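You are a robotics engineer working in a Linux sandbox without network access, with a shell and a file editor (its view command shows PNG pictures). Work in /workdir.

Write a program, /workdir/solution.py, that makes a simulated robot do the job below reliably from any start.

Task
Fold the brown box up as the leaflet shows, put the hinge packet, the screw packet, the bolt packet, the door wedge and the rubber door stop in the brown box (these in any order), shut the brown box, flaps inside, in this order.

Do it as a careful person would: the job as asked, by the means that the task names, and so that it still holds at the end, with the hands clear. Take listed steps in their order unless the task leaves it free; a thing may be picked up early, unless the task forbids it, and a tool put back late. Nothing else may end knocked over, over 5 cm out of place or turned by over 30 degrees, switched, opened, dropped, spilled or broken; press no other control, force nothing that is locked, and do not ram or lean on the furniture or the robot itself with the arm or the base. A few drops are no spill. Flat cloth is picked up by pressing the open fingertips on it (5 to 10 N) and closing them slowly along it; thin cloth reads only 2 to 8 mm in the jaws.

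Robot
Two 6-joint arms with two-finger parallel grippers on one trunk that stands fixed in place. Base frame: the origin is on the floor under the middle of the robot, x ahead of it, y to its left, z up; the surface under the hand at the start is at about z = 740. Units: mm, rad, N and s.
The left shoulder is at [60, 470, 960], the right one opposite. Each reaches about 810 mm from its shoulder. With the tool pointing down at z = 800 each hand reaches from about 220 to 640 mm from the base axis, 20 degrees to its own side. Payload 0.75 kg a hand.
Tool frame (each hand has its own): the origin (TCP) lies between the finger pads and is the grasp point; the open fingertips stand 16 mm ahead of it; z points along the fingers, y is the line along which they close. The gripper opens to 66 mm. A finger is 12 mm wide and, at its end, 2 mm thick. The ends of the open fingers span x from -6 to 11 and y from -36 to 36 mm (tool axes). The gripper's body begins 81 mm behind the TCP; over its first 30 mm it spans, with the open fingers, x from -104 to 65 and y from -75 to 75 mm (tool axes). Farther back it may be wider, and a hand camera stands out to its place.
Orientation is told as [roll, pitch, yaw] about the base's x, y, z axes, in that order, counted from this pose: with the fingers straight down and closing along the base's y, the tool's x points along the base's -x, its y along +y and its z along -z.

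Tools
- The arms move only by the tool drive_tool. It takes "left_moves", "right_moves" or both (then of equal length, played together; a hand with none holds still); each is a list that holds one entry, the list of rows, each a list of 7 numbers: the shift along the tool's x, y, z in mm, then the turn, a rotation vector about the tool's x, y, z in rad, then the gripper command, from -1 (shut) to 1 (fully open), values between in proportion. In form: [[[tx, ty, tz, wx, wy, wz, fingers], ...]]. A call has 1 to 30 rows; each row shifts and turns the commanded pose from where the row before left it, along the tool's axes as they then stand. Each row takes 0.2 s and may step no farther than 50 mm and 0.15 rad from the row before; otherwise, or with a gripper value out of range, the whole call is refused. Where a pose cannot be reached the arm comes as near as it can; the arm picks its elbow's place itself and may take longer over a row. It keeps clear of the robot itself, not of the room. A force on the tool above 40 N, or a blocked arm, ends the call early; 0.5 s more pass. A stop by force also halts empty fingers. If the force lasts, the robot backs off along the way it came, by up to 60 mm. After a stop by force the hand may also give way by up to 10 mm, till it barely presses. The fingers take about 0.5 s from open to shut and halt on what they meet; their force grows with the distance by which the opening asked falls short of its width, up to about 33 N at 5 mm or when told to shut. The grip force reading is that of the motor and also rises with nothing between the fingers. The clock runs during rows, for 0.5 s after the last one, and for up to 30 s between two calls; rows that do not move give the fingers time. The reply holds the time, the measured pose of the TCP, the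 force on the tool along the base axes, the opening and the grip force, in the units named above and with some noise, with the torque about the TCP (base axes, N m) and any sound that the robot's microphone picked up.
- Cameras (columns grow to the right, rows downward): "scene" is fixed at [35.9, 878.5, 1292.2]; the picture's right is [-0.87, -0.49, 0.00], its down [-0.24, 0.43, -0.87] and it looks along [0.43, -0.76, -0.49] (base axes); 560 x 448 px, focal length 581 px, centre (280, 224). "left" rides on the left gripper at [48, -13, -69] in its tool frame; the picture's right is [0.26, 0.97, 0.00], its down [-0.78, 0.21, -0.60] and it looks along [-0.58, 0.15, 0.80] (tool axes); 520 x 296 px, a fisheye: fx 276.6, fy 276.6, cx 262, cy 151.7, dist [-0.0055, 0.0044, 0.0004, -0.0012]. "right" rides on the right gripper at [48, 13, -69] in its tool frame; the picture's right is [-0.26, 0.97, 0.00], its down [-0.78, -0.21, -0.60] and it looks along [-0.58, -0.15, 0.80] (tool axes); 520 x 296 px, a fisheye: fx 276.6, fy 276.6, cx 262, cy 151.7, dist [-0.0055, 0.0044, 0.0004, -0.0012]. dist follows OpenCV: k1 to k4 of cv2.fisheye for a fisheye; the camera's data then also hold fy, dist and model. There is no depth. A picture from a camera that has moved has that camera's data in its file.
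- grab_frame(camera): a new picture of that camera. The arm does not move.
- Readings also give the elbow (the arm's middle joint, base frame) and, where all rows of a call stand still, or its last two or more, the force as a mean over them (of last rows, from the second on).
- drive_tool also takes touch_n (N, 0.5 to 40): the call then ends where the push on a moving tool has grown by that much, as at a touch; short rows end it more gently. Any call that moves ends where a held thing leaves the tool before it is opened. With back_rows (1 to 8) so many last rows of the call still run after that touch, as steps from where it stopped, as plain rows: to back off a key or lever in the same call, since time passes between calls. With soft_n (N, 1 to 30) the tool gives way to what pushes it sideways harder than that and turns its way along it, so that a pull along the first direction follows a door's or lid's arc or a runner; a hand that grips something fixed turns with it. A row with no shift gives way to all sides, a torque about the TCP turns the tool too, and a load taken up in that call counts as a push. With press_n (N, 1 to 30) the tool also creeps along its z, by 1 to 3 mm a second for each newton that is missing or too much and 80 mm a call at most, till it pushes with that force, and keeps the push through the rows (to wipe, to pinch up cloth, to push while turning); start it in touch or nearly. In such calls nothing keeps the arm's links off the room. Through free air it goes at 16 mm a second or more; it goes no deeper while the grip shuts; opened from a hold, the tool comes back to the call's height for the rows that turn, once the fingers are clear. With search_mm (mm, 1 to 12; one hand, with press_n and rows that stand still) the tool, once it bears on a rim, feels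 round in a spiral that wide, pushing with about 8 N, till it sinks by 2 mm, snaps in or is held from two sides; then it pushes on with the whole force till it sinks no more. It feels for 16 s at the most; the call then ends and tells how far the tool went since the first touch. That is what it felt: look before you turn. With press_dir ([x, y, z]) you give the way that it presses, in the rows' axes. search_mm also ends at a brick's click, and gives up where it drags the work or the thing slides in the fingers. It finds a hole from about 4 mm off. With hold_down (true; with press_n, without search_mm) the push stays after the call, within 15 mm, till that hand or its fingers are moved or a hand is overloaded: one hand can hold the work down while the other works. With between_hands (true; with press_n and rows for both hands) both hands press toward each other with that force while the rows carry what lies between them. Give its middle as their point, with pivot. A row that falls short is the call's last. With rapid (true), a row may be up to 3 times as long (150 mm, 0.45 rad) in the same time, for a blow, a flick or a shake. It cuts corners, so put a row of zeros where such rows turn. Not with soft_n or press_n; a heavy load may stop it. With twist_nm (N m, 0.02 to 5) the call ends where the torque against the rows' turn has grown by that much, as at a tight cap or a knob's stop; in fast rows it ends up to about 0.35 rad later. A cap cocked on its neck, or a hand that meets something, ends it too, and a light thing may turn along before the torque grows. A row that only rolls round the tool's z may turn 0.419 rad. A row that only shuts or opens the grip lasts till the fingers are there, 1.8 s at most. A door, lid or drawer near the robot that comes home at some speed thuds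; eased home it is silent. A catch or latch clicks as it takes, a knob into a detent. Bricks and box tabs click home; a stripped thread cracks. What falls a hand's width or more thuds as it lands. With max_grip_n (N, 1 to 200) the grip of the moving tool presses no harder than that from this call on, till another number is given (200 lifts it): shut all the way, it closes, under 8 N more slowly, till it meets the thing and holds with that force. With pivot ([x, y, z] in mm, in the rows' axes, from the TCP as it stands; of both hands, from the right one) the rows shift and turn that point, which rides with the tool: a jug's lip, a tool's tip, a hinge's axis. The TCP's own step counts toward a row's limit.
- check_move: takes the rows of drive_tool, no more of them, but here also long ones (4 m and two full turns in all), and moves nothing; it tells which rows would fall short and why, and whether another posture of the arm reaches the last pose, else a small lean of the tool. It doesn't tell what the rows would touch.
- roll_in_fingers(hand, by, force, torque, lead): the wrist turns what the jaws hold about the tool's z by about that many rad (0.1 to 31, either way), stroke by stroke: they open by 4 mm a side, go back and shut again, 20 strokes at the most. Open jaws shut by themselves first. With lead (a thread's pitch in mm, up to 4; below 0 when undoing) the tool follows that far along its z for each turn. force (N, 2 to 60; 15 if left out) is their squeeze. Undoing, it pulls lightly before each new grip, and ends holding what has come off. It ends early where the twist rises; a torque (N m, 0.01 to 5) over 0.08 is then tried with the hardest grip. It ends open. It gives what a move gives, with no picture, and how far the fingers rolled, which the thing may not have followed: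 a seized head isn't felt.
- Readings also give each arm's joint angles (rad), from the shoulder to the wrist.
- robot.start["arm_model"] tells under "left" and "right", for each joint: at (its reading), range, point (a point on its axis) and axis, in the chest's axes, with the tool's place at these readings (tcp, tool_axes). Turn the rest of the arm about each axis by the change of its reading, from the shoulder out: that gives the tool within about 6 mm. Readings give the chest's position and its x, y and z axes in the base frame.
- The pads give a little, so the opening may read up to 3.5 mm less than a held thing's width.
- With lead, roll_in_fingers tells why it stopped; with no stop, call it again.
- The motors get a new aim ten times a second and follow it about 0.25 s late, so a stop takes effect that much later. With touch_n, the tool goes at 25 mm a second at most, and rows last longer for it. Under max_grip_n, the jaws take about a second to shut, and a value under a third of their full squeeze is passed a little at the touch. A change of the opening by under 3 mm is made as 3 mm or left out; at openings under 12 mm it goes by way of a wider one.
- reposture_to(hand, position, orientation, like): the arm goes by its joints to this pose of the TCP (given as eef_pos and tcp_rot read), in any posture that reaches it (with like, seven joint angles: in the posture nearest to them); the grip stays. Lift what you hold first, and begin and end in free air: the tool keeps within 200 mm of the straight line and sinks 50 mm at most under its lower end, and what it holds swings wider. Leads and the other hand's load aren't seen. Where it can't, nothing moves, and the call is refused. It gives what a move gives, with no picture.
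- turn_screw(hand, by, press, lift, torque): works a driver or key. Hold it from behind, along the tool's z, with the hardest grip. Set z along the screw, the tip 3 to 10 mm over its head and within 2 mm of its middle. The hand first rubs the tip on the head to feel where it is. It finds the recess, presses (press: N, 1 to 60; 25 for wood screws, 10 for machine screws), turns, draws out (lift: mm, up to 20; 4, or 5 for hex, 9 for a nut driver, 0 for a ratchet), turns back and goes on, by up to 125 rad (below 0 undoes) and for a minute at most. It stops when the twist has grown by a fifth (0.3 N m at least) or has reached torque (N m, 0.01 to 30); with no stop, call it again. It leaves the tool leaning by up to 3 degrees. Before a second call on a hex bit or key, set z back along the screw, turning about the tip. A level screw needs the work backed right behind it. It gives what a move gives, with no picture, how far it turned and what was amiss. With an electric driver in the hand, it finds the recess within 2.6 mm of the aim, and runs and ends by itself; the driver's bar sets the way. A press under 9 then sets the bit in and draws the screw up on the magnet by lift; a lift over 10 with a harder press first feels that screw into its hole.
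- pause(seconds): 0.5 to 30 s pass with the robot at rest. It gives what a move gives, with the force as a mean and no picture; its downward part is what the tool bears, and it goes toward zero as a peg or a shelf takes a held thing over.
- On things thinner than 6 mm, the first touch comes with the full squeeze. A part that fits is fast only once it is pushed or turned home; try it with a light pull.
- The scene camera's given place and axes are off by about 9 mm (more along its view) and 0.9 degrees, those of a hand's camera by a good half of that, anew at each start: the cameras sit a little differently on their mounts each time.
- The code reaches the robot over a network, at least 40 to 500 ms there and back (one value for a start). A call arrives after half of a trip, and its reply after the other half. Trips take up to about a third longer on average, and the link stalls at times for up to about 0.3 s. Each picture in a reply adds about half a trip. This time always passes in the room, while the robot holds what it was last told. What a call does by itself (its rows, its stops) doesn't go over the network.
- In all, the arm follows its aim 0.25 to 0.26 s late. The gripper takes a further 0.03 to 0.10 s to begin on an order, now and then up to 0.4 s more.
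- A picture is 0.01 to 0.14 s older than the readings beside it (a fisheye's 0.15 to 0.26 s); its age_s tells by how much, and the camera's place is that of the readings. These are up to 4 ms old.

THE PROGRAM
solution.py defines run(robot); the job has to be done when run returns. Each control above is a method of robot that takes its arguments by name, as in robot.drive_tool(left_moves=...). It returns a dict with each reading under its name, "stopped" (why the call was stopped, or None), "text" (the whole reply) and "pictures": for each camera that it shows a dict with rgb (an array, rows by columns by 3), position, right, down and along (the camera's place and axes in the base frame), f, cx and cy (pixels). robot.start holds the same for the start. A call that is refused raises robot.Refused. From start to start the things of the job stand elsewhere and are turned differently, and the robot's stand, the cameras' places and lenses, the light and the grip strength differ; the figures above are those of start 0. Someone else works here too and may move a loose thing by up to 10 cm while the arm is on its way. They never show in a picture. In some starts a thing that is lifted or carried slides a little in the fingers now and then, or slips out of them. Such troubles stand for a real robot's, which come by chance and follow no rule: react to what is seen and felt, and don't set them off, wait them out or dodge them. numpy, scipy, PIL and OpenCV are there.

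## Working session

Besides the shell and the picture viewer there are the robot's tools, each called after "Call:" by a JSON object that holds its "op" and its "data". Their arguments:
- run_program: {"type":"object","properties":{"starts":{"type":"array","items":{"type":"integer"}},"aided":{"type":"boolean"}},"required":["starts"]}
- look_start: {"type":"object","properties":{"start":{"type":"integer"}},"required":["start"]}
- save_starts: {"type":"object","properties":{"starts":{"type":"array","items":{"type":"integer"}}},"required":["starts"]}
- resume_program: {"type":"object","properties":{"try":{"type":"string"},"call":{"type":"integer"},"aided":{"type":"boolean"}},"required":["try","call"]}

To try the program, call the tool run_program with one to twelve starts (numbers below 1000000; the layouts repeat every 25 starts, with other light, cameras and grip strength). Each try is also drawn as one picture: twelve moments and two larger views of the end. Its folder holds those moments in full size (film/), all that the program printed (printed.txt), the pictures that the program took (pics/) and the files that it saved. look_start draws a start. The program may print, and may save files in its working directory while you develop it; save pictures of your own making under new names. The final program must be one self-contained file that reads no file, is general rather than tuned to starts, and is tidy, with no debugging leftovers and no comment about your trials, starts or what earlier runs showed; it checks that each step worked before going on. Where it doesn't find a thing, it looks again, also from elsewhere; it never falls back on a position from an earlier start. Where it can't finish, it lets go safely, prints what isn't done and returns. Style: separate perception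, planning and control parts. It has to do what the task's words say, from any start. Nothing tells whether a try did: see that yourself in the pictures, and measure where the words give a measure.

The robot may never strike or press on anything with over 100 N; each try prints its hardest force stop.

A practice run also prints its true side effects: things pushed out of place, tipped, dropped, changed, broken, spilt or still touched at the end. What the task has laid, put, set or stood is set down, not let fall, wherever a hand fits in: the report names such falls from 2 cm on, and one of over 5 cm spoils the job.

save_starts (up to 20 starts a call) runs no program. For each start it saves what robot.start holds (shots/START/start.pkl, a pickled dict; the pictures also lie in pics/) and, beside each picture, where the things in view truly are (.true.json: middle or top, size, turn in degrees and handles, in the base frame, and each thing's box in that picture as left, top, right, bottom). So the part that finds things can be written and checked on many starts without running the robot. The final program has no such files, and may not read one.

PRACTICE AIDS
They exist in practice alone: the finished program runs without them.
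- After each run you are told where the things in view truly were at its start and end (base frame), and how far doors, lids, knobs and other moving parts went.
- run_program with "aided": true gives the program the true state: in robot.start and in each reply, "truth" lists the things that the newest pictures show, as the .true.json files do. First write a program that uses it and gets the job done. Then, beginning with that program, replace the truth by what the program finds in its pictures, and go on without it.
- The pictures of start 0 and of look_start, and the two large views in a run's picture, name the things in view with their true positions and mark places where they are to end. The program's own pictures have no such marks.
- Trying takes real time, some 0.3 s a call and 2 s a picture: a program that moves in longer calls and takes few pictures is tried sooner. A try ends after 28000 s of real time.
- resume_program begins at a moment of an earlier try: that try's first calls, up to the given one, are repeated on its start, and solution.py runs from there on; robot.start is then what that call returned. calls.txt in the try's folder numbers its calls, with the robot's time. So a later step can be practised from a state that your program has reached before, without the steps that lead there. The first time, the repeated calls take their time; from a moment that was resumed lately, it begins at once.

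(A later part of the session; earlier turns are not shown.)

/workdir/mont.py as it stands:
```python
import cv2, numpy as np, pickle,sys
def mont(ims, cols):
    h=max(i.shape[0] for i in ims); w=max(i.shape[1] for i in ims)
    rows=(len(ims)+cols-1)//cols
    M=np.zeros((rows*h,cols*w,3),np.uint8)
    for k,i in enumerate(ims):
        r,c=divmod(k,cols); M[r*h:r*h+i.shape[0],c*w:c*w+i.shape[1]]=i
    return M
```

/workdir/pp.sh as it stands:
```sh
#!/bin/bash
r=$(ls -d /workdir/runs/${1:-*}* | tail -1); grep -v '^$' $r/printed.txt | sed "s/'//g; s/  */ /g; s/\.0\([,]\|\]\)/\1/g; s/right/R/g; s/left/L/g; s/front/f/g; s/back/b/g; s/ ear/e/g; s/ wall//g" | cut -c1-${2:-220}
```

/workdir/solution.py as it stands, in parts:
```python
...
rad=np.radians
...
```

```bash
cd /workdir; ./pp.sh "" 190 | grep -v CMD | tail -42
```

```text
r t 660.0 [ 88.7 183.6 140.9] at [ 93. 183.8 136.3] F [-0.1 0.2 -3.9] w 39.8 0.0
 scene {R side: 90.1, R lid wing: 97.1, inner: 98.3, top: 80.7, f: 89.5, R be: 86.3, lid flap: 69.7, b: 19.2} [([404, 1, 741], -179, 0)]
r t 665.1 [ 0. 302.8 29.2] at [ -1.8 303.4 31.4] F [4.2 0. 2.1] w 0.0 21.9
r t 671.1 [ 0. 7.3 130.6] at [ 2.1 8.5 127.7] F [4.7 6.9 3.1] w 0.0 21.6
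 scene {lid: 43.3, R side: 90.1, lid flap: 65.8, R lid wing: 97.1, L lid wing: 96.3, inner: 98.3, top: 80.7, f: 89.5, R be: 90.0} [([404, 1, 741], -179, 0)]
l t 674.0 [ 0. -130. 90.] at [ 1.9 -128.5 87.3] F [ 4.2 -2.7 0.9] w 66.0 0.1
 L {lid: 42.9, lid flap: 65.7, top: 82.3, f: 89.4, inner: 96.8, R lid wing: 97, L lid wing: 96.3, b: 90.5, R be: 90.0} [([406, 4, 741], 180, 0)]
r t 676.1 [ 0. -17.7 96.9] at [ 3.1 -15.6 93. ] F [6.5 7. 1.7] w 0.0 21.6
 L {lid: 66.5, lid flap: 65.7, top: 82.3, f: 89.4, inner: 96.8, R lid wing: 97, b: 90.5, R side: 90.1, L side: 88.8, R be: 90.0} [([406, 4, 741], 180, 0)]
l t 677.4 [ 0. -105. 72.] at [ 2.4 -102.8 71.9] F [ 3.9 -2.8 2.8] w 66.0 0.0
 L {lid: 66.7, lid flap: 65.7, top: 82.3, f: 89.4, inner: 96.8, R lid wing: 97, b: 90.5, R side: 90.1, L side: 88.8, R be: 90.0} [([406, 4, 741], 180, 0)]
l t 679.1 [ 0. -85. 72.] at [ -0.4 -86.2 73. ] F [ 5.3 -4.9 1.8] w 66.0 0.0
 L {lid: 66.7, lid flap: 69.2, top: 82.3, f: 89.4, R lid wing: 97, b: 90.5, R side: 90.1, L side: 88.8, R be: 90.0} [([406, 4, 741], 180, 0)]
l t 680.5 [ 0. -75. 72.] at [ -0.4 -79.9 68.5] F [ 4.1 -7.6 -1.5] w 66.0 0.1
 L {lid: 66.6, lid flap: 80.2, top: 82.3, f: 89.4, inner: 96.8, R lid wing: 97, L lid wing: 96.3, b: 90.5, R side: 90.1, L side: 88.8} [([406, 4, 741], 180, 0)]
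l t 681.9 [ 0. -66. 72.] at [ -0. -72.9 65.9] F [ 2.6 -8.9 -3.1] w 65.8 0.0
 L {wall top: 82.3, lid flap: 92.6, lid: 65.9, f: 89.4, inner: 96.8, R lid wing: 97, L lid wing: 96.3, b: 90.5, R side: 90.1, L side: 88.8} [([406, 4, 741], 180, 0)]
l t 683.4 [ 0. -67.2 70.4] at [ -0.9 -71.8 63.4] F [-1.2 -3.7 -6.5] w 66.0 0.0
r t 683.4 [ 0. -22.1 86.3] at [ 2.8 -25.1 93.1] F [ 6.1 8.9 14. ] w 0.0 21.9
 L {wall top: 82.3, lid flap: 111.7, lid: 65.9, inner: 96.8, f: 89.4, R lid wing: 97, L lid wing: 96.3, b: 90.5, R side: 90.1, L side: 88.8} [([408, 17, 741], -179, 0)]
l t 684.8 [ 0. -69.6 67.2] at [ 0.4 -74.9 58.6] F [-2.4 -1. -7.1] w 66.0 0.1
r t 684.8 [ 0. -24.5 79. ] at [ 2.9 -29.8 88.9] F [ 4.5 7.3 15.3] w 0.0 21.5
 L {wall top: 82.3, lid flap: 118.3, lid: 69.2, inner: 96.8, f: 89.4, R lid wing: 97, L lid wing: 96.3, b: 90.4, R side: 90.1, L side: 88.8, R be: 89.9} [([408, 20, 741], -178, 0)]
l t 686.2 [ 0. -72. 64.] at [ 2.9 -70.7 61.7] F [-1.3 1.1 0.4] w 66.0 0.2
r t 686.2 [ 0. -26.3 71.5] at [ 4. -24.6 63.3] F [0.9 2.6 3.1] w 0.0 22.3
 L {wall top: 82.3, lid: 85.2, lid flap: 93.1, f: 89.4, inner: 96.8, R lid wing: 97, L lid wing: 96.3, b: 89.1, R side: 90.1, L side: 88.8, R be: 89.5} [([407, 4, 741], -180, 0)]
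l t 687.5 [ 0. -120. 90.] at [ -2.8 -123.1 91.1] F [-4.4 3.3 -3.1] w 66.0 0.1
 L {lid: 85.3, lid flap: 93.1, top: 82.3, inner: 96.8, f: 89.4, R lid wing: 97, L lid wing: 96.3, b: 89.1, R side: 90.1, L side: 88.8} [([407, 4, 741], -180, 0)]
r t 688.9 [ 0. -27.5 63.9] at [ 4.7 -24.6 52.7] F [-0.4 0.3 3.8] w 0.0 21.7
 L {lid: 91.5, top: 82.3, lid flap: 88.4, inner: 96.8, f: 89.4, R lid wing: 97, b: 88.7, L lid wing: 96.3, R side: 90.1, L side: 89.2} [([406, 3, 741], -180, 0)]
r t 690.3 [ 0. -28.3 56.3] at [ 4.9 -24.7 47.8] F [2.6 4.8 8.1] w 0.0 22.1
 L {lid: 93, top: 82.3, lid flap: 87.1, inner: 96.8, f: 89.5, R lid wing: 97, b: 89.5, L lid wing: 96.3, R side: 90.1} [([406, 3, 741], -180, 0)]
r t 691.8 [ 0. -28.5 50.5] at [ 3.9 -27.4 47.9] F [ 3.8 5.7 13.1] w 0.0 22.6
 L {lid: 91.9, top: 82.2, lid flap: 88.4, inner: 96.8, f: 89.4, R lid wing: 97, b: 90.6, L lid wing: 96.3, R side: 90.1} [([407, 5, 741], -180, 0)]
r t 694.2 [ 0. -28.5 72.5] at [ 4.1 -27.2 61.5] F [-0. 0.6 -4.5] w 0.0 22.0
 L {lid: 93.8, top: 82.2, lid flap: 86.1, inner: 96.8, f: 89.4, R lid wing: 97, b: 88.4, R side: 90.1, L lid wing: 96.3} [([407, 6, 741], 180, 0)]
r t 696.4 [ 0. -28.5 132.5] at [ 4.5 -27.5 121.9] F [ 0.3 -0.2 -3.5] w 0.0 22.0
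 scene {wall top: 82.2, lid: 93.8, f: 89.4, inner: 96.8, lid flap: 86.1, R lid wing: 97, b: 88.4, L lid wing: 96.3, R side: 90.1} [([407, 6, 741], 180, 0)]
 L {wall top: 82.2, lid: 93.8, f: 89.4, inner: 96.8, lid flap: 86.1, R lid wing: 97, b: 88.4, L lid wing: 96.3, R side: 90.1} [([407, 6, 741], 180, 0)]
 L {wall top: 82.2, f: 89.4, lid: 93.8, inner: 96.8, lid flap: 86.1, R lid wing: 97, b: 88.4, L lid wing: 96.3, R side: 90.1} [([407, 6, 741], 180, 0)]
 L {wall top: 82.2, f: 89.4, inner: 96.8, lid: 93.8, lid flap: 86.1, R lid wing: 97, b: 88.4, L lid wing: 96.3, R side: 90.1} [([407, 6, 741], 180, 0)]
 L {wall top: 82.2, f: 89.4, inner: 96.8, lid: 93.8, lid flap: 86.1, R lid wing: 97, b: 88.4, L lid wing: 96.3, R side: 90.1} [([407, 6, 741], 180, 0)]
```

```bash
cd /workdir; python3 -c "
from mont import *
ims=[]
for s in range(25):
    im=cv2.imread(f'shots/{s}/pics/000_scene.png')[60:440]; im=cv2.resize(im,None,fx=.7,fy=.7,interpolation=cv2.INTER_AREA); cv2.putText(im,str(s),(5,18),0,.6,(0,255,255),2); ims.append(im)
cv2.imwrite('v/a.png',mont(ims,5))"; python3 -c "
import pickle
L=pickle.load(open('dev/lay.pkl','rb'))
for s in range(25):
    T=L[s] if isinstance(L[s],dict) else {t['name']:t for t in L[s]}
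    print(s,*[(n[:2],int(T[n]['centre'][0]),int(T[n]['centre'][1]),int(T[n]['yaw'])) if n in T else '-' for n in ['brown box','hinge packet','screw packet','bolt packet','door wedge','rubber door stop']])
" | sed "s/'//g; s/, / /g"
```

```text
0 (br 407 149 -158) (hi 522 496 -24) (sc 566 350 66) (bo 383 396 146) (do 301 -199 104) (ru 459 -302 -62)
1 (br 392 84 177) (hi 570 295 -146) (sc 291 302 88) (bo 578 415 -106) (do 432 -498 -154) (ru 324 -282 58)
2 (br 426 -146 33) (hi 515 300 -39) (sc 663 267 45) (bo 329 359 79) (do 449 -466 81) (ru 376 -403 -92)
3 (br 444 56 -169) (hi 354 363 -36) (sc 721 342 64) (bo 482 441 -136) (do 379 -326 -25) (ru 381 -403 -149)
4 (br 459 131 -177) (hi 354 348 21) (sc 558 423 46) (bo 632 296 2) (do 474 -320 117) (ru 345 -352 109)
5 (br 449 -17 7) (hi 346 353 73) (sc 462 401 -91) (bo 706 257 -14) (do 566 -321 132) (ru 365 -448 -143)
6 (br 388 30 -171) (hi 333 364 -179) (sc 515 355 -168) (bo 590 448 -107) (do 495 -326 -97) (ru 568 -359 53)
7 (br 365 61 172) (hi 319 301 156) (sc 467 426 -70) (bo 558 371 24) (do 357 -349 -62) (ru 243 -314 87)
8 (br 390 88 -160) (hi 436 354 -124) (sc 653 197 -65) (bo 308 430 -119) (do 496 -337 88) (ru 384 -344 -95)
9 (br 426 80 -172) (hi 318 479 157) (sc 510 386 -40) (bo 412 380 -124) (do 380 -433 75) (ru 478 -282 -101)
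10 (br 379 87 -164) (hi 434 329 -39) (sc 262 322 -34) (bo 379 424 177) (do 295 -266 -51) (ru 476 -268 -143)
11 (br 416 29 177) (hi 350 308 -99) (sc 412 439 -19) (bo 586 411 -96) (do 318 -360 -38) (ru 291 -479 -7)
12 (br 431 67 -178) (hi 657 339 -101) (sc 329 320 136) (bo 414 432 146) (do 525 -393 -71) (ru 370 -334 -156)
13 (br 402 59 -169) (hi 383 365 11) (sc 486 335 81) (bo 290 331 65) (do 427 -327 44) (ru 310 -445 70)
14 (br 414 92 -179) (hi 325 462 -12) (sc 393 356 -134) (bo 706 362 44) (do 381 -352 133) (ru 513 -283 163)
15 (br 434 207 172) (hi 318 542 171) (sc 437 435 -176) (bo 499 586 -100) (do 471 -332 -67) (ru 619 96 -26)
16 (br 429 27 180) (hi 352 379 75) (sc 729 370 -111) (bo 575 288 180) (do 576 -402 -148) (ru 443 -401 143)
17 (br 358 66 -170) (hi 226 352 25) (sc 567 426 42) (bo 467 357 -53) (do 282 -412 168) (ru 642 -150 124)
18 (br 461 43 159) (hi 404 324 -69) (sc 696 212 88) (bo 558 347 -21) (do 339 -347 100) (ru 532 -321 -68)
19 (br 385 82 -168) (hi 268 301 93) (sc 595 294 59) (bo 374 334 -164) (do 475 -436 -73) (ru 300 -362 -127)
20 (br 422 148 157) (hi 306 359 -92) (sc 600 358 165) (bo 378 463 123) (do 436 -330 81) (ru 366 -306 160)
21 (br 386 104 166) (hi 233 410 26) (sc 353 493 166) (bo 489 394 20) (do 379 -322 88) (ru 483 -353 -86)
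22 (br 449 83 162) (hi 642 442 6) (sc 577 525 87) (bo 471 381 -102) (do 569 -390 -172) (ru 409 -312 -90)
23 (br 359 92 156) (hi 475 305 -6) (sc 377 395 -122) (bo 619 378 110) (do 555 -348 -163) (ru 336 -420 -110)
24 (br 458 38 165) (hi 429 379 146) (sc 535 305 -151) (bo 244 422 70) (do 395 -388 -118) (ru 582 -386 -121)
```

View /workdir/v/a.png

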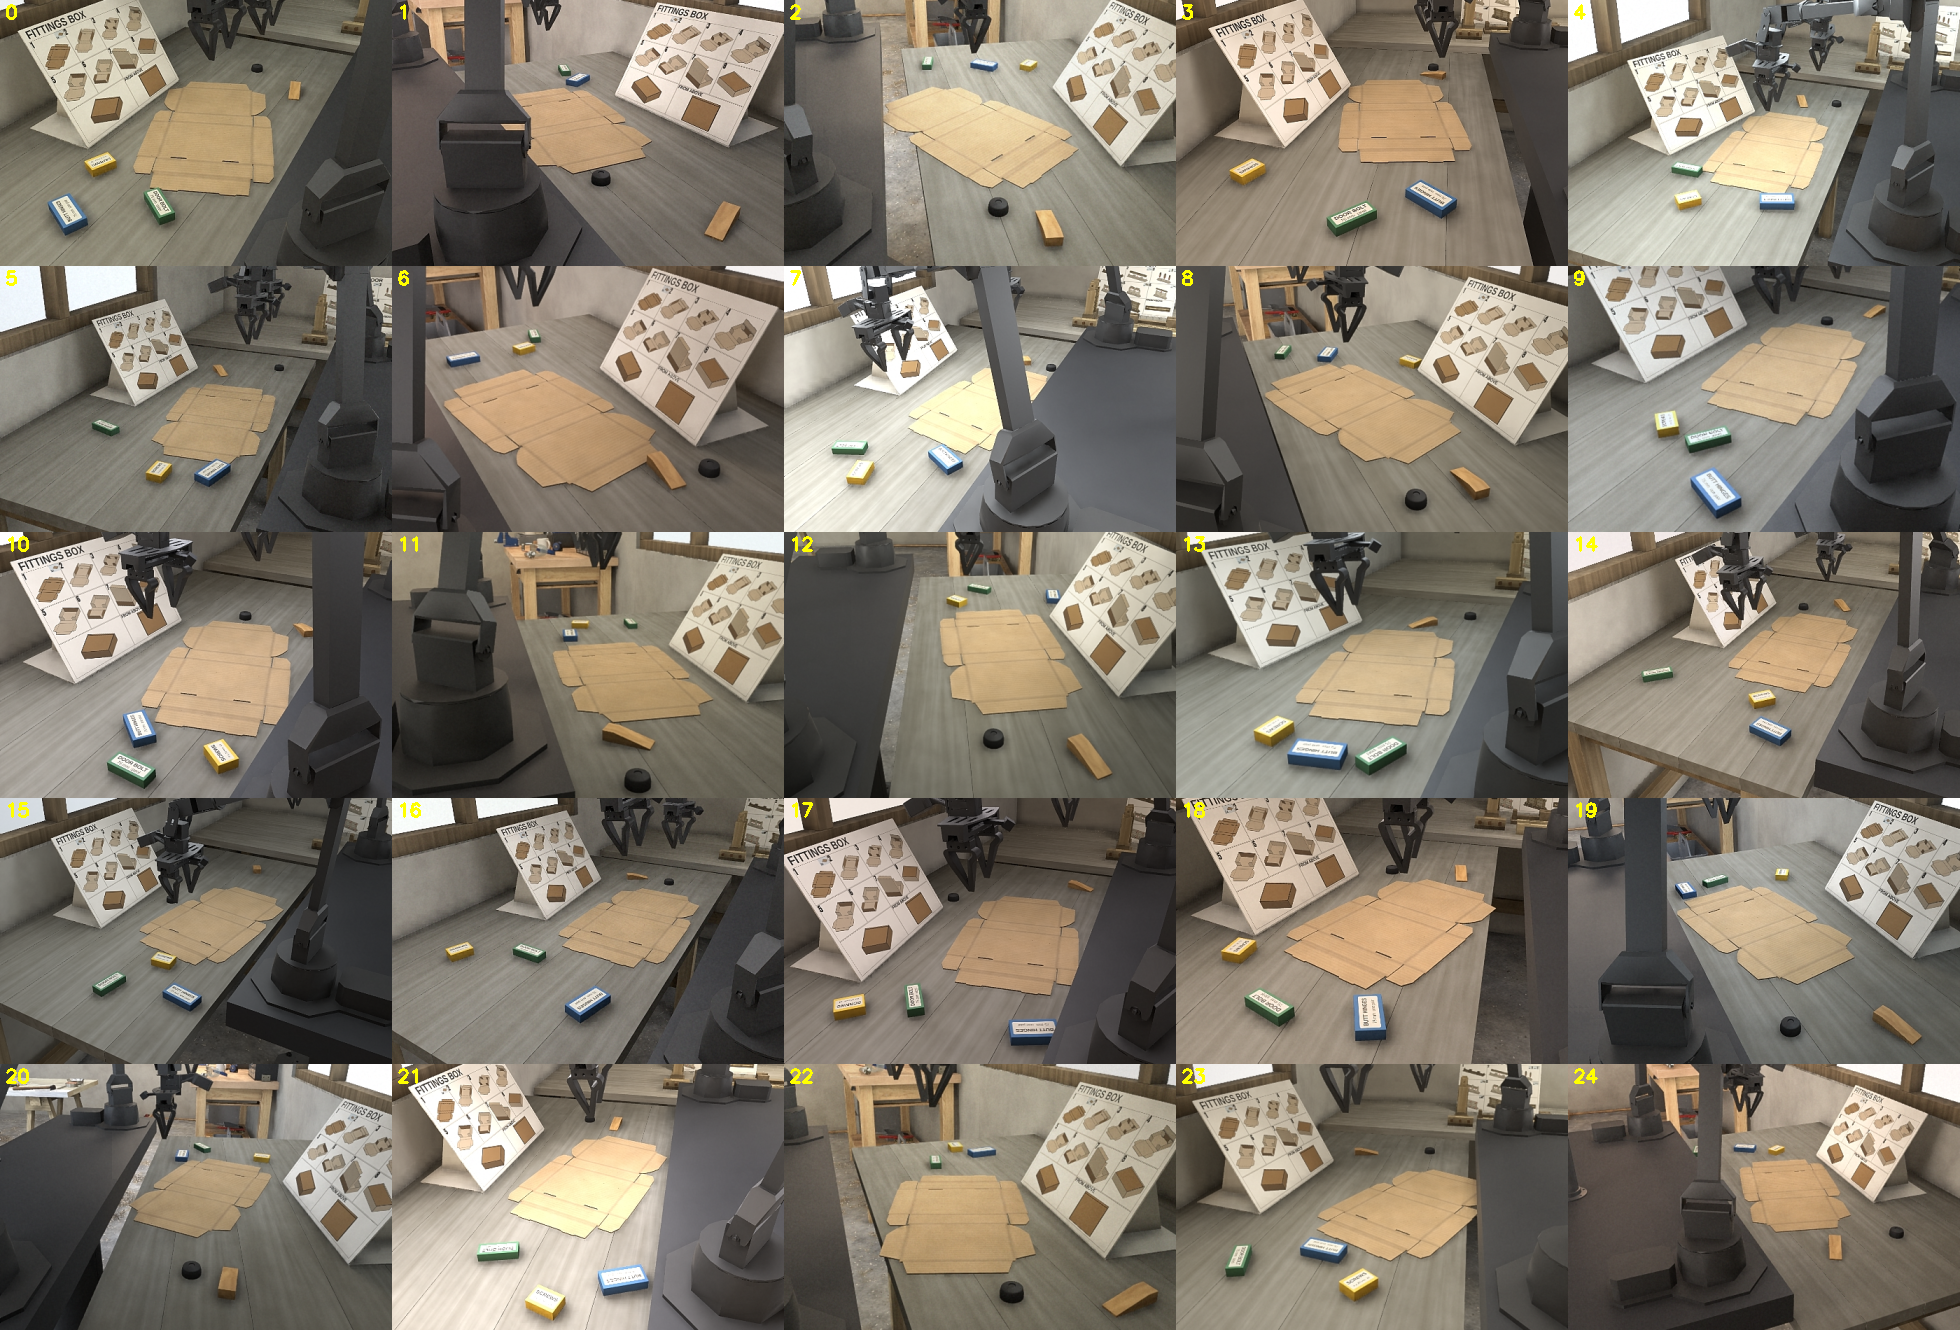

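```bash
cd /workdir; ls runs/04[0-3]_start12/pics/*.png | tr '\n' ' ' | sed 's/runs\///g; s/_start12\/pics//g; s/\.png//g' | cut -c1-900; python3 -c "
from mont import *
import glob
fs=[sorted(glob.glob('runs/043_start12/pics/*right.png'))[k] for k in (1,3,-4,-2)]+['shots/7/pics/000_left.png','shots/21/pics/000_right.png','shots/4/pics/000_left.png','shots/16/pics/000_right.png','shots/5/pics/000_left.png']
print(fs)
cv2.imwrite('v/a.png',mont([cv2.imread(f) for f in fs],3))"; cat shots/7/pics/000_left.json;  python3 -c "
import pickle
L=pickle.load(open('dev/lay.pkl','rb'))
print([[t['foot_top_z'][0] for t in (L[s].values() if isinstance(L[s],dict) else L[s]) if t['name']=='brown box'] for s in range(25)])
for s in range(25):
    o=pickle.load(open(f'shots/{s}/start.pkl','rb')); print(s,o['left_eef_pos'],o['right_eef_pos'],o['left_tcp_rot'][2],round(o['pictures']['left']['f']),end=' | ')
"
```

```text
040/208_left 040/209_left 040/211_left 040/213_left 040/214_right 040/215_scene 041/213_left 041/215_left 041/217_left 041/219_left 041/221_scene 042/222_scene 042/223_left 042/228_left 042/230_left 042/235_left 042/239_right 042/245_scene 042/247_scene 042/252_scene 042/254_scene 042/257_right 042/260_left 042/261_right 042/262_scene 043/261_right 043/262_right 043/269_right 043/276_right 043/282_right 043/290_right 043/297_right 043/304_right 043/310_right 043/318_right 043/325_right 043/333_right 043/339_right 043/346_right 043/355_right 043/362_right 043/363_scene 
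['runs/043_start12/pics/262_right.png', 'runs/043_start12/pics/276_right.png', 'runs/043_start12/pics/339_right.png', 'runs/043_start12/pics/355_right.png', 'shots/7/pics/000_left.png', 'shots/21/pics/000_right.png', 'shots/4/pics/000_left.png', 'shots/16/pics/000_right.png', 'shots/5/pics/000_left.png']
{"position": [407.5, 270.1, 1048.2], "right": [-0.2532, 0.9674, 0.0129], "down": [0.7879, 0.1984, 0.583], "along": [0.5614, 0.1578, -0.8125], "f": 276.6, "cx": 262.0, "cy": 151.7, "fy": 276.6, "dist": [-0.0055, 0.0044, 0.0004, -0.0012], "model": "fisheye", "age_s": 0.183}[[740.0], [740.0], [740.0], [740.0], [740.0], [740.0], [740.0], [740.0], [740.0], [740.0], [740.0], [740.0], [740.0], [740.0], [740.0], [740.0], [740.0], [740.0], [740.0], [740.0], [740.0], [740.0], [740.0], [740.0], [740.0]]
0 [331.0, 255.7, 1036.3] [349.0, -39.5, 989.0] -0.004 277 | 1 [421.8, 212.1, 964.4] [278.3, -77.4, 1062.4] -0.002 277 | 2 [279.5, 76.0, 1057.9] [369.1, -194.0, 998.6] -0.003 277 | 3 [360.7, 211.5, 992.3] [400.8, -112.3, 965.0] -0.002 277 | 4 [392.3, 292.9, 990.4] [348.8, -41.9, 998.3] -0.002 277 | 5 [312.6, 165.7, 1039.3] [338.5, -100.8, 1032.8] -0.005 277 | 6 [352.0, 226.8, 1062.3] [332.3, -118.3, 1039.9] 0.0 277 | 7 [454.1, 283.7, 977.7] [336.8, -102.1, 989.1] -0.002 277 | 8 [337.2, 247.1, 1028.1] [334.6, -110.8, 987.8] -0.002 277 | 9 [359.1, 212.8, 977.9] [349.4, -36.3, 981.6] -0.002 277 | 10 [408.2, 270.6, 990.7] [349.3, -42.9, 1017.9] 0.0 277 | 11 [382.5, 277.6, 1031.2] [328.1, -130.0, 1021.1] -0.002 277 | 12 [372.9, 187.7, 1010.4] [345.5, -67.9, 988.4] -0.002 277 | 13 [380.6, 251.2, 968.9] [278.1, -77.4, 1060.2] -0.003 277 | 14 [421.0, 372.8, 996.0] [349.7, -35.3, 969.1] 0.0 277 | 15 [379.0, 435.9, 967.3] [409.4, -561.2, 973.0] -0.002 277 | 16 [347.8, 231.6, 1034.5] [341.5, -85.0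, 982.1] -0.002 277 | 17 [348.7, 316.2, 1009.8] [281.8, -64.4, 1043.5] -0.002 277 | 18 [373.0, 249.9, 983.6] [278.7, -75.9, 1032.1] -0.002 277 | 19 [419.6, 260.9, 1026.4] [280.1, -68.7, 1069.1] -0.002 277 | 20 [338.2, 246.6, 1052.1] [286.8, -9.8, 942.1] -0.004 277 | 21 [315.9, 311.1, 1049.2] [284.3, -48.4, 1062.1] 0.0 277 | 22 [337.5, 246.9, 1031.9] [339.0, -95.6, 1022.8] -0.002 277 | 23 [412.4, 321.6, 1055.8] [340.1, -92.8, 1030.6] 0.0 277 | 24 [312.8, 165.9, 1049.0] [278.4, -75.3, 1038.7] -0.004 277 | 
```

View /workdir/v/a.png

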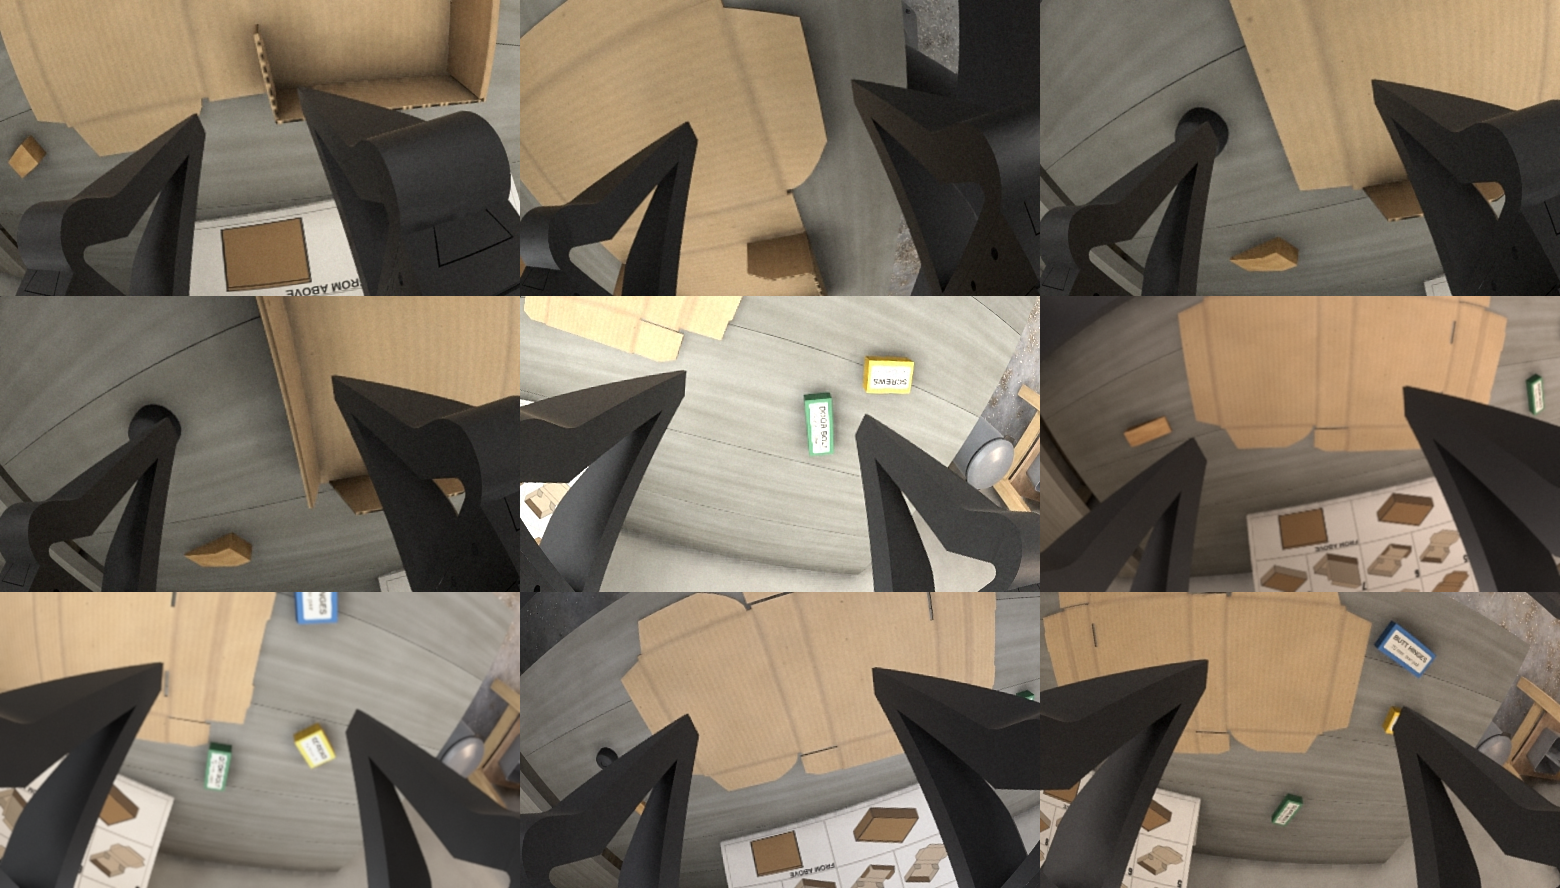

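```bash
cd /workdir; python3 -c "
import pickle,numpy as np
for s in range(25):
    o=pickle.load(open(f'shots/{s}/start.pkl','rb')); print(o['chest position'],end=' ')
print(); print(o.keys()); print(o['arm_model']['left']); print({k:v for k,v in o['pictures']['right'].items() if k!='rgb'})
"; grep -h STOP runs/*/printed.txt | cut -c1-260 | sort | uniq -c | sort -rn | head -12; grep -h -m1 -A12 "^t: \|text" runs/042_start12/printed.txt | head -20 | cut -c1-300; ./pp.sh 042 170 | head -14
```

```text
[0.0, 0.0, 960.1] [-0.0, 0.2, 960.1] [0.1, -0.1, 960.1] [-0.0, -0.1, 960.0] [0.2, 0.1, 959.8] [0.0, 0.1, 959.9] [0.1, -0.0, 959.9] [-0.0, 0.1, 960.0] [-0.2, 0.1, 959.9] [0.1, -0.1, 960.0] [-0.1, -0.0, 959.9] [-0.1, -0.0, 960.1] [-0.0, -0.1, 960.0] [-0.1, -0.0, 959.9] [-0.0, -0.2, 960.0] [-0.0, -0.0, 960.0] [-0.1, 0.0, 959.9] [-0.0, -0.1, 960.0] [-0.2, 0.1, 959.9] [0.0, -0.0, 960.1] [-0.0, 0.1, 960.1] [-0.0, 0.1, 960.0] [0.1, 0.1, 960.0] [-0.0, -0.0, 959.8] [-0.0, -0.1, 960.1] 
dict_keys(['stopped', 'text', 't', 'left_eef_pos', 'left_tcp_rot', 'left_contact_force', 'left_moment', 'left_width', 'left_finger_force', 'left_joint angles', 'left_elbow', 'right_eef_pos', 'right_tcp_rot', 'right_contact_force', 'right_moment', 'right_width', 'right_finger_force', 'right_joint angles', 'right_elbow', 'chest position', 'chest axes', 'pictures', 'arm_model'])
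{'at': [0.87703, 0.13596, 0.0, 1.43693, 0.00035, 1.58982, 0.87301], 'range': [[-3.05433, 3.05433], [-1.81514, 1.22173], [0.0, 0.0], [0.03491, 3.10669], [-3.05433, 3.05433], [-1.8326, 2.19911], [-3.05433, 3.05433]], 'point': [[60.0, 470.0, -48.0], [60.0, 470.0, 0.0], [60.0, 470.0, 0.0], [123.7, 393.4, 289.2], [251.6, 239.6, 288.8], [315.5, 162.7, 288.6], [314.1, 164.4, 183.8]], 'axis': [[0.0, 0.0, -1.0], [0.7688, 0.6394, 0.0], [0.0, 0.0, 0.0], [0.7688, 0.6394, 0.0], [-0.6394, 0.7688, 0.002], [0.7688, 0.6394, -0.0003], [0.0136, -0.0159, 0.9998]], 'slides': [False, False, False, False, False, False, False], 'tcp': [312.9, 165.9, 88.9], 'tool_axes': [[-0.9999, 0.0031, 0.0129], [0.0033, 0.9999, 0.0159], [-0.0128, 0.0159, -0.9998]]}
{'position': array([ 230.3,  -61.8, 1108.5]), 'right': array([ 0.251 ,  0.9677, -0.0211]), 'down': array([ 0.7826, -0.1902,  0.5926]), 'along': array([ 0.5695, -0.1653, -0.8052]), 'f': 276.6, 'cx': 262.0, 'cy': 151.7, 'fy': 276.6, 'dist': array([-0.0055,  0.0044,  0.0004, -0.0012]), 'model': 'fisheye', 'age_s': 0.218}
      3 STOP None
      1 STOP stopped in row 8 (right hand): the force on the tool passed its limit at 40 N (the readings are from after the stop); the commanded pose is now the me
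      1 STOP stopped in row 8 (left hand): the force on the tool passed its limit at 40 N (the readings are from after the stop); the commanded pose is now the mea
      1 STOP stopped in row 7 (left hand): the force on the tool passed its limit at 40 N (the readings are from after the stop) (hand on the other arm); the comma
      1 STOP stopped in row 5 (left hand): the held thing left the tool; the commanded pose is now the measured one
      1 STOP stopped in row 4 (left hand): the force on the tool passed its limit at 40 N (the readings are from after the stop); the commanded pose is now the mea
      1 STOP stopped in row 3 (right hand): the force on the tool passed its limit at 40 N (the readings are from after the stop); the commanded pose is now the me
      1 STOP stopped in row 23 (left hand): the force on the tool passed its limit at 40 N (the readings are from after the stop); the commanded pose is now the me
      1 STOP stopped in row 23 (left hand): the force on the tool passed its limit at 40 N (the readings are from after the stop) (hand on the other arm); the comm
      1 STOP stopped in row 22 (right hand): the force on the tool passed its limit at 40 N (the readings are from after the stop); the commanded pose is now the m
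      1 STOP stopped in row 15 (right hand): the force on the tool passed its limit at 61 N (the readings are from after the stop); the commanded pose is now the m
      1 STOP stopped in row 10 (left hand): the force on the tool changed by as much as was asked; the commanded pose now lies on the row's line, as far along as the tool got
t: 355.5
left_eef_pos: [393.2, 161.8, 787.7]
left_tcp_rot: [-0.009, 0.045, -1.534]
left_contact_force: [-2.8, 1.9, 2.1]
left_mean force: [-1.1, 1.11, 1.67]
left_moment: [-0.06, -0.09, 0.08]
left_width: 66.0
left_finger_force: 0.0
left_joint angles: [0.757, 0.621, 0.0, 1.602, -0.031, 0.956, -0.757]
left_elbow: [222.0, 316.9, 1169.2]
right_eef_pos: [431.8, -183.3, 884.5]
right_tcp_rot: [-0.022, 0.028, 1.7]
right_contact_force: [4.9, 4.7, -1.9]
 L {wall top: 76.2, inner: 102.7, f: 89.6, R side: 89.7, R be: -12.8, L side: 89.6, L be: -9.7} [([411, 74, 741], -176, 0)]
l t 343.3 [ -6.4 -75.4 123.1] at [ -9.2 -73. 130.5] F [ 0.2 0.7 -3.6] w 34.3 0.1
r t 343.3 [ 8.5 39.5 111.1] at [ 7.5 38.1 120.6] F [-0.3 -0.1 -4.1] w 66.0 0.0
r t 349.3 [ -0. 260. 130.] at [ 0.5 254.4 131.9] F [-6. -5.1 -2.6] w 66.0 0.1
l t 352.8 [ -0. -79. 67.] at [ 0.9 -84.6 71.5] F [-0. 0.9 1.8] w 66.0 0.0
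l t 355.5 [ -0. -79. 52.] at [ 12.1 -93. 31.4] F [ 2.7 -2.1 2.1] w 66.0 0.0
 L {wall top: 76.5, f: 89.6, inner: 102.4, R side: 89.7, L side: 89.6} [([410, 74, 742], -176, 0)]
t: 355.5
L_eef_pos: [393.2, 161.8, 787.7]
L_tcp_rot: [-0.009, 0.045, -1.534]
L_contact_force: [-2.8, 1.9, 2.1]
L_mean force: [-1.1, 1.11, 1.67]
L_moment: [-0.06, -0.09, 0.08]
L_width: 66.0
```

```bash
mkdir -p /workdir/src; cd /workdir; cat > src/a_head.py <<'E'
"""Fold the cardboard box as its leaflet shows, pack the five door fittings and shut it.

The file has five parts: models (arm, box, fittings), perception, planning, control and the job.
Lengths are in mm, forces in N, hinge angles in degrees and joint angles in rad.
"""
import re
from collections import namedtuple

import cv2
import numpy as np
from scipy.ndimage import map_coordinates
from scipy.optimize import least_squares, minimize
from scipy.spatial.transform import Rotation

# ======================================================================================
# Models
# ======================================================================================

TABLE = 740.0
X, Y, UP = np.eye(3)


class Trouble(Exception):
    """A step did not go as planned."""


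def vec(*values):
    return np.array(values, float)


def unit(v):
    return np.asarray(v, float) / np.linalg.norm(v)


def sin(degrees):
    return np.sin(np.radians(degrees))


def cos(degrees):
    return np.cos(np.radians(degrees))


def wrap(degrees):
    return (degrees + 180) % 360 - 180


def rotation(rotvec):
    return cv2.Rodrigues(np.array(rotvec, float))[0]


def rotvec_of(matrix):
    return Rotation.from_matrix(matrix).as_rotvec()


def turn(axis, degrees):
    return rotation(unit(axis) * np.radians(degrees))


def tool_axes(along, closing):
    """Axes of a tool whose fingers point along one direction and close nearest to another."""
    z = unit(along)
    y = unit(closing - z * np.dot(closing, z))
    return np.column_stack([np.cross(y, z), y, z])


def rolled(axes):
    """The same grasp with the hand rolled by half a turn."""
    return axes * [-1, -1, 1]


class Pose(namedtuple('Pose', 'origin axes')):
    """A rigid placement."""

    @classmethod
    def on_table(cls, x, y, yaw):
        return cls(vec(x, y, TABLE), turn(UP, yaw))

    @property
    def yaw(self):
        return np.degrees(np.arctan2(self.axes[1, 0], self.axes[0, 0]))

    def outward(self, points):
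        return np.asarray(points, float) @ self.axes.T + self.origin

    def inward(self, points):
        return (np.asarray(points, float) - self.origin) @ self.axes

    def then(self, inner):
        return Pose(self.outward(inner.origin), self.axes @ inner.axes)

    def inverse(self):
        return Pose(-self.origin @ self.axes, self.axes.T)

    def nudged(self, step):
        """Shifted by step[:3] and turned by the rotation vector step[3:], both in its own axes."""
        return self.then(Pose(step[:3], rotation(step[3:])))


BASE = Pose(np.zeros(3), np.eye(3))
TIP = vec(0, 0, 16)             # the middle between the fingertips, in the tool frame
OPEN = 66.0


def _about_y(angle):
    c, s = np.cos(angle), np.sin(angle)
    return np.array([[c, 0, s], [0, 1, 0], [-s, 0, c]])


def _about_z(angle):
    c, s = np.cos(angle), np.sin(angle)
    return np.array([[c, -s, 0], [s, c, 0], [0, 0, 1]])


class Arm:
    """Kinematics of one arm, with the errors of its readings and of its camera's mount."""

    UPPER, FOREARM, HAND = vec(59.55, 0, 300), 300.0, 199.8
    LOWEST = vec(-3.054, -1.815, 0.035, -3.054, -1.8326, -3.054)
    HIGHEST = vec(3.054, 1.2217, 3.1067, 3.054, 2.199, 3.054)

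    def __init__(self, name):
        self.side = 1 if name == 'left' else -1
        self.shoulder = vec(60, 470 * self.side, 960)
        self.mount = None
        self.errors = np.zeros(16)      # 6 joint offsets, 4 sags under gravity, 6 of the mount

    def chain(self, q):
        """The tool's pose, and a point on each joint's axis with its direction."""
        s = -self.side
        waist = _about_z(s * q[0])
        upper = waist @ _about_y(q[1])
        fore = upper @ _about_y(q[2])
        roll = fore @ _about_z(s * q[3])
        bend = roll @ _about_y(q[4])
        tool = bend @ _about_z(s * q[5])
        elbow = self.shoulder + upper @ self.UPPER
        wrist = elbow + fore[:, 2] * self.FOREARM
        points = np.array([self.shoulder, self.shoulder, elbow, wrist, wrist, wrist])
        axes = np.array([s * waist[:, 2], waist[:, 1], upper[:, 1], s * fore[:, 2], roll[:, 1], s * bend[:, 2]])
        return Pose(wrist + tool[:, 2] * self.HAND, tool), points, axes

    def forward(self, q):
        return self.chain(q)[0]

    def jacobian(self, q):
        tool, points, axes = self.chain(q)
        return np.vstack([np.cross(axes, tool.origin - points).T, axes.T])

    def stretch(self, tool):
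        """Distance from the shoulder to the wrist."""
        return np.linalg.norm(tool.origin - tool.axes[:, 2] * self.HAND - self.shoulder)

    def inverse(self, tool):
        """Joint angles for a tool pose; the arm stretched toward it if it is too far."""
        s = -self.side
        wrist = tool.origin - tool.axes[:, 2] * self.HAND - self.shoulder
        upper, crank = np.linalg.norm(self.UPPER), np.arctan2(self.UPPER[0], self.UPPER[2])
        elbow = np.arccos(np.clip((wrist @ wrist - upper ** 2 - self.FOREARM ** 2) / (2 * upper * self.FOREARM), -1, 1))
        waist = np.arctan2(wrist[1], wrist[0])
        lift = (np.arctan2(np.hypot(*wrist[:2]), wrist[2]) - crank
                - np.arctan2(self.FOREARM * np.sin(elbow), upper + self.FOREARM * np.cos(elbow)))
        m = (_about_z(waist) @ _about_y(lift + elbow + crank)).T @ tool.axes
        return vec(s * waist, lift, elbow + crank, s * np.arctan2(m[1, 2], m[0, 2]),
                   np.arccos(np.clip(m[2, 2], -1, 1)), s * np.arctan2(m[2, 1], -m[2, 0]))

    def gravity(self, q):
        """Rough torques (N m) of the arm's own weight."""
        tool, points, axes = self.chain(q)
        shoulder, elbow, wrist = points[1:4]
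        torque = np.zeros(6)
        for kg, centre, last in ((1.0, 0.3 * shoulder + 0.7 * elbow, 2), (0.8, (elbow + wrist) / 2, 3),
                                 (0.9, wrist + 80 * tool.axes[:, 2], 6)):
            lever = centre - points[:last]
            torque[:last] += 0.00981 * kg * (lever[:, 0] * axes[:last, 1] - lever[:, 1] * axes[:last, 0])
        return torque

    def misreading(self, q):
        """How far the true joint angles lie from the ones read."""
        return self.errors[:6] + np.r_[0, self.errors[6:10], 0] * self.gravity(q)

    def true_tool(self, q):
        return self.forward(q + self.misreading(q))

    def true_camera(self, q):
        return self.true_tool(q).then(self.mount.nudged(self.errors[10:]))

    def joints_for(self, tool):
        """The readings at which the tool truly has this pose."""
        q = self.inverse(tool)
        return q - self.misreading(q - self.errors[:6])

E
cat > src/f_control.py <<'E'

# ======================================================================================
# Control
# ======================================================================================

class Blocked(Trouble):
    """A move was stopped by force or fell short."""


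class Slipped(Trouble):
    """The carried thing left the fingers."""


Goal = namedtuple('Goal', 'point axes offset force opening')


class Hand:
    """Queues the moves of one hand, allowing for its misreadings, its give and its friction.

    A goal puts the point `offset` of the tool at `point` and has it push with `force`.
    Goals are given in the rig's work frame.
    """

    STIFFNESS = vec(75, 250, 220, 50, 50, 20)                   # N m / rad
    FRICTION = vec(4.8, 9.6, 6.4, 1.6, 1.6, 3.2) / 1000         # rad by which a moving joint trails
    DROOP = vec(0, -4, 0, 0, -3, 0) / 1000

    def __init__(self, rig, name):
        self.rig, self.name, self.arm = rig, name, Arm(name)
        self.queue = []
        self.carrying = False
        self.lead = np.zeros(6)
        self.trim = np.zeros(6)
        self.goal = Goal(None, None, TIP, np.zeros(3), OPEN)
        self.resync()

    def reading(self, what):
        return self.rig.reply[f'{self.name}_{what}']

    @property
    def read_pose(self):
        axes = Rotation.from_euler('xyz', self.reading('tcp_rot')).as_matrix() * [-1, 1, -1]
        return Pose(vec(*self.reading('eef_pos')), axes)

    @property
    def joints(self):
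        return self.arm.inverse(self.read_pose)

    @property
    def tool(self):
        """Where the tool truly is, in the work frame."""
        return self.rig.frame.inverse().then(self.arm.true_tool(self.joints))

    @property
    def tip(self):
        return self.tool.outward(TIP)

    def resync(self):
        """Start afresh from where the hand is."""
        self.queue, self.command = [], self.read_pose
        self.trim = np.zeros(6)
        self.adopt()

    def adopt(self):
        """Take the present pose as the goal."""
        tool = self.arm.true_tool(self.joints)
        self.goal = self.goal._replace(point=tool.outward(self.goal.offset), axes=tool.axes, force=np.zeros(3))

    def _joints_of(self, goal):
        return self.arm.joints_for(Pose(goal.point - goal.axes @ goal.offset, goal.axes))

    def _queue(self, goal):
        q = self._joints_of(goal)
        self.lead = np.clip(self.lead + 1.2 * (q - self._joints_of(self.goal)), -self.FRICTION, self.FRICTION)
        wrench = np.r_[goal.force, np.cross(goal.axes @ goal.offset, goal.force)] / 1000
        give = self.arm.jacobian(q).T @ wrench / self.STIFFNESS
        self.queue.append((self.arm.forward(q + give + self.lead + self.DROOP + self.trim), goal.opening))
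        self.goal = goal

    def to(self, point=None, axes=None, opening=None, force=None, offset=None, step=35, swing=7.5, rows=1):
        """Queue a straight move; what is left out stays as it is."""
        frame, old = self.rig.frame, self.goal
        new = Goal(old.point if point is None else frame.outward(point),
                   old.axes if axes is None else frame.axes @ axes,
                   old.offset if offset is None else vec(*offset),
                   old.force if force is None else frame.axes @ force,
                   old.opening if opening is None else opening)
        twist = rotvec_of(old.axes.T @ new.axes)
        count = int(np.ceil(max(rows, np.linalg.norm(new.point - old.point) / step,
                                np.linalg.norm(new.offset - old.offset) / step,
                                np.degrees(np.linalg.norm(twist)) / swing, np.linalg.norm(new.force - old.force) / 4)))
        for u in np.arange(1, count + 1) / count:
            between = Goal(*(a + (b - a) * u for a, b in zip(old, new)))
            self._queue(between._replace(axes=old.axes @ rotation(twist * u)))
        return self

    def travel(self, point, axes, opening=None, offset=TIP):
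        """Queue a move through free air along a straight line in the joints."""
        frame, old, offset = self.rig.frame, self.goal, vec(*offset)
        start = Pose(old.point - old.axes @ old.offset, old.axes)
        end = frame.then(Pose(point - axes @ offset, axes))
        q0, q1 = self.arm.inverse(start), self.arm.inverse(end)
        opening = old.opening if opening is None else opening
        angle = max(np.linalg.norm(rotvec_of(start.axes.T @ end.axes)), np.abs(q1 - q0).max())
        count = int(max(np.linalg.norm(end.origin - start.origin) / 36, angle / 0.125)) + 1
        for k in range(1, count + 1):
            tool = self.arm.forward(q0 + (q1 - q0) * k / count) if k < count else end
            width = old.opening + (opening - old.opening) * min(1, k / min(count, 4))
            self._queue(Goal(tool.outward(offset), tool.axes, offset, np.zeros(3), width))
        return self

    def rows(self, waypoints):
        """Rows of drive_tool that lead from the commanded pose through the waypoints."""
        rows, at = [], self.command
        for pose, opening in waypoints:
            step = at.inverse().then(pose)
            rows.append([*map(float, step.origin), *map(float, rotvec_of(step.axes)),
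                         float(np.clip(opening / 33 - 1, -1, 1))])
            at = pose
        return rows

    def run(self, **options):
        self.rig.run(**options)
        return self


class Rig:
    """Both hands, the work frame and the link to the robot."""

    def __init__(self, robot):
        self.robot, self.reply, self.frame = robot, robot.start, BASE
        self.sounds = []
        self.left, self.right = self.hands = Hand(self, 'left'), Hand(self, 'right')
        for hand in self.hands:
            hand.arm.mount = hand.read_pose.inverse().then(stated_camera(robot.start['pictures'][hand.name]))

    @staticmethod
    def _within_row_limits(hands):
        """The hands' queues, of one length, split where a step is too long for one row."""
        length = max(len(hand.queue) for hand in hands)
        paths = [[] for _ in hands]
        for k in range(length):
            ends = [hand.queue[min(k, len(hand.queue) - 1)] for hand in hands]
            starts = [path[-1][0] if path else hand.command for hand, path in zip(hands, paths)]
            steps = [(end.origin - start.origin, rotvec_of(start.axes.T @ end.axes))
                     for start, (end, _) in zip(starts, ends)]
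            parts = int(max(max(np.linalg.norm(shift) / 49, np.linalg.norm(twist) / 0.148) for shift, twist in steps)) + 1
            for path, start, (shift, twist), (_, opening) in zip(paths, starts, steps, ends):
                path += [(Pose(start.origin + shift * u, start.axes @ rotation(twist * u)), opening)
                         for u in np.arange(1, parts + 1) / parts]
        return paths

    def run(self, **options):
        """Play what the hands have queued."""
        hands = [hand for hand in self.hands if hand.queue]
        while any(hand.queue for hand in hands):
            paths = self._within_row_limits(hands)
            moves = {f'{hand.name}_moves': [hand.rows(path[:30])] for hand, path in zip(hands, paths)}
            self.reply = self.robot.drive_tool(**moves, **options)
            self.sounds += re.findall('click|thud', str(self.reply.get('heard', '')))
            stop = self.reply['stopped']
            if stop:
                lost = 'left the tool' in stop
                if not lost or any(hand.carrying for hand in hands):
                    for hand in hands:
                        hand.resync()
                    raise (Slipped if lost else Blocked)(stop)
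                done = int(re.search(r'row (\d+)', stop).group(1))
                for hand, path in zip(hands, paths):
                    hand.command, hand.queue = hand.read_pose, path[min(done, len(path) - 1):]
                continue
            for hand, path in zip(hands, paths):
                hand.command, hand.queue = path[:30][-1][0], path[30:]
            short = [key for key in self.reply if 'out of reach' in key]
            if short:
                for hand in hands:
                    hand.resync()
                raise Blocked(short[0])

E
cat > src/d_vision.py <<'E'
def stated_camera(picture):
    u, _, v = np.linalg.svd(np.column_stack([picture[axis] for axis in ('right', 'down', 'along')]))
    return Pose(vec(*picture['position']), u @ v)
E
cat > dev/h1.py <<'E'

import pickle
def look_pose(arm,target,dist,axes):
    sight=axes@unit([-.36,.15*arm.side,1]); cam=target-sight*dist
    return cam-axes@arm.mount.origin+axes@TIP
def ok(h,tip,axes):
    t=Pose(tip-axes@TIP,axes); q=h.arm.inverse(t)
    cs=t.outward([[x,y,-81] for x in(-104,65) for y in(-75,75)])
    return h.arm.stretch(t)<580 and (q>h.arm.LOWEST+.12).all() and (q<h.arm.HIGHEST-.12).all() and q[4]>.3 and cs[:,0].min()>190 and cs[:,0].max()<620 and tip[2]>815 and tip[0]<540
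def run(robot):
    rig=Rig(robot); L=[]; M=[]
    T={t['name']:t for t in robot.start['truth']}; b=T['brown box']; box=Pose.on_table(*b['centre'][:2],b['yaw'])
    def go(h):
        rig.run(); q=h._joints_of(h.goal)
        M.append(dict(h=h.name,goal=q,cmd=h.arm.inverse(h.command),q=h.joints,lead=h.lead.copy(),W=np.r_[h.reading('contact_force'),h.reading('moment')],g=h.arm.gravity(q),mean=rig.reply.get(h.name+'_mean force')))
    def snap(h):
        r=robot.grab_frame(camera=h.name); rig.reply=r if 'left_eef_pos' in r else rig.reply
        L.append(dict(h=h.name,q=h.joints,pic=r['pictures'][h.name],truth=r['truth'],keys=list(r)))
    park=lambda h:h.travel(vec(340,400*h.arm.side,990),tool_axes(-UP,Y),OPEN)
    for h in rig.hands: park(h)
    rig.run()
    rng=np.random.default_rng(int(b['centre'][0]))
    for h in rig.hands:
        s=h.arm.side; views=[(vec(400,40*s,TABLE),400,tool_axes(-UP,Y))]
        while len(views)<17:
            ax=turn(X,rng.uniform(-35,35))@turn(Y,rng.uniform(-35,35))@turn(UP,s*rng.choice([0,90,-90,-45,45,-170,-135]))@tool_axes(-UP,Y)
            tg=box.outward([rng.uniform(-70,70),rng.uniform(-110,240),0]); d=rng.uniform(210,340)
            if ok(h,look_pose(h.arm,tg,d,ax),ax): views.append((tg,d,ax))
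        views[1:]=sorted(views[1:],key=lambda v:h.arm.inverse(Pose(look_pose(h.arm,*v),v[2]))[5])
        try:
            for tg,d,ax in views:
                h.travel(look_pose(h.arm,tg,d,ax),ax).to(rows=1); go(h); snap(h)
            p=min((box.outward([x,y,0]) for x in (0,) for y in (-40,200)),key=lambda p:np.linalg.norm(p-h.arm.shoulder)); ax=tool_axes(-UP,Y)
            h.travel(p+UP*100,ax); go(h); h.to(p+UP*60); go(h); snap(h)
            h.to(p+UP*35); go(h)
            h.queue=[(h.command,OPEN)]*30; rig.run(press_n=8)
            L.append(dict(h=h.name,q=h.joints,touch=True,text=rig.reply['text'])); h.resync(); h.to(p+UP*100); go(h)
        except Blocked as e: print(e)
        park(h).run()
    pickle.dump((L,M,robot.start['truth'],{h.name:tuple(h.arm.mount) for h in rig.hands}),open('log.pkl','wb'))
    print('\n'*2000)
E
cat > mk.sh <<'E'
#!/bin/bash
cd /workdir; cat src/*.py > dev/prog.py; cp dev/prog.py solution.py; [ -n "$1" ] && cat dev/$1.py >> solution.py; python3 -m py_compile solution.py
E
./mk.sh h1
```

```text
(no output)
```

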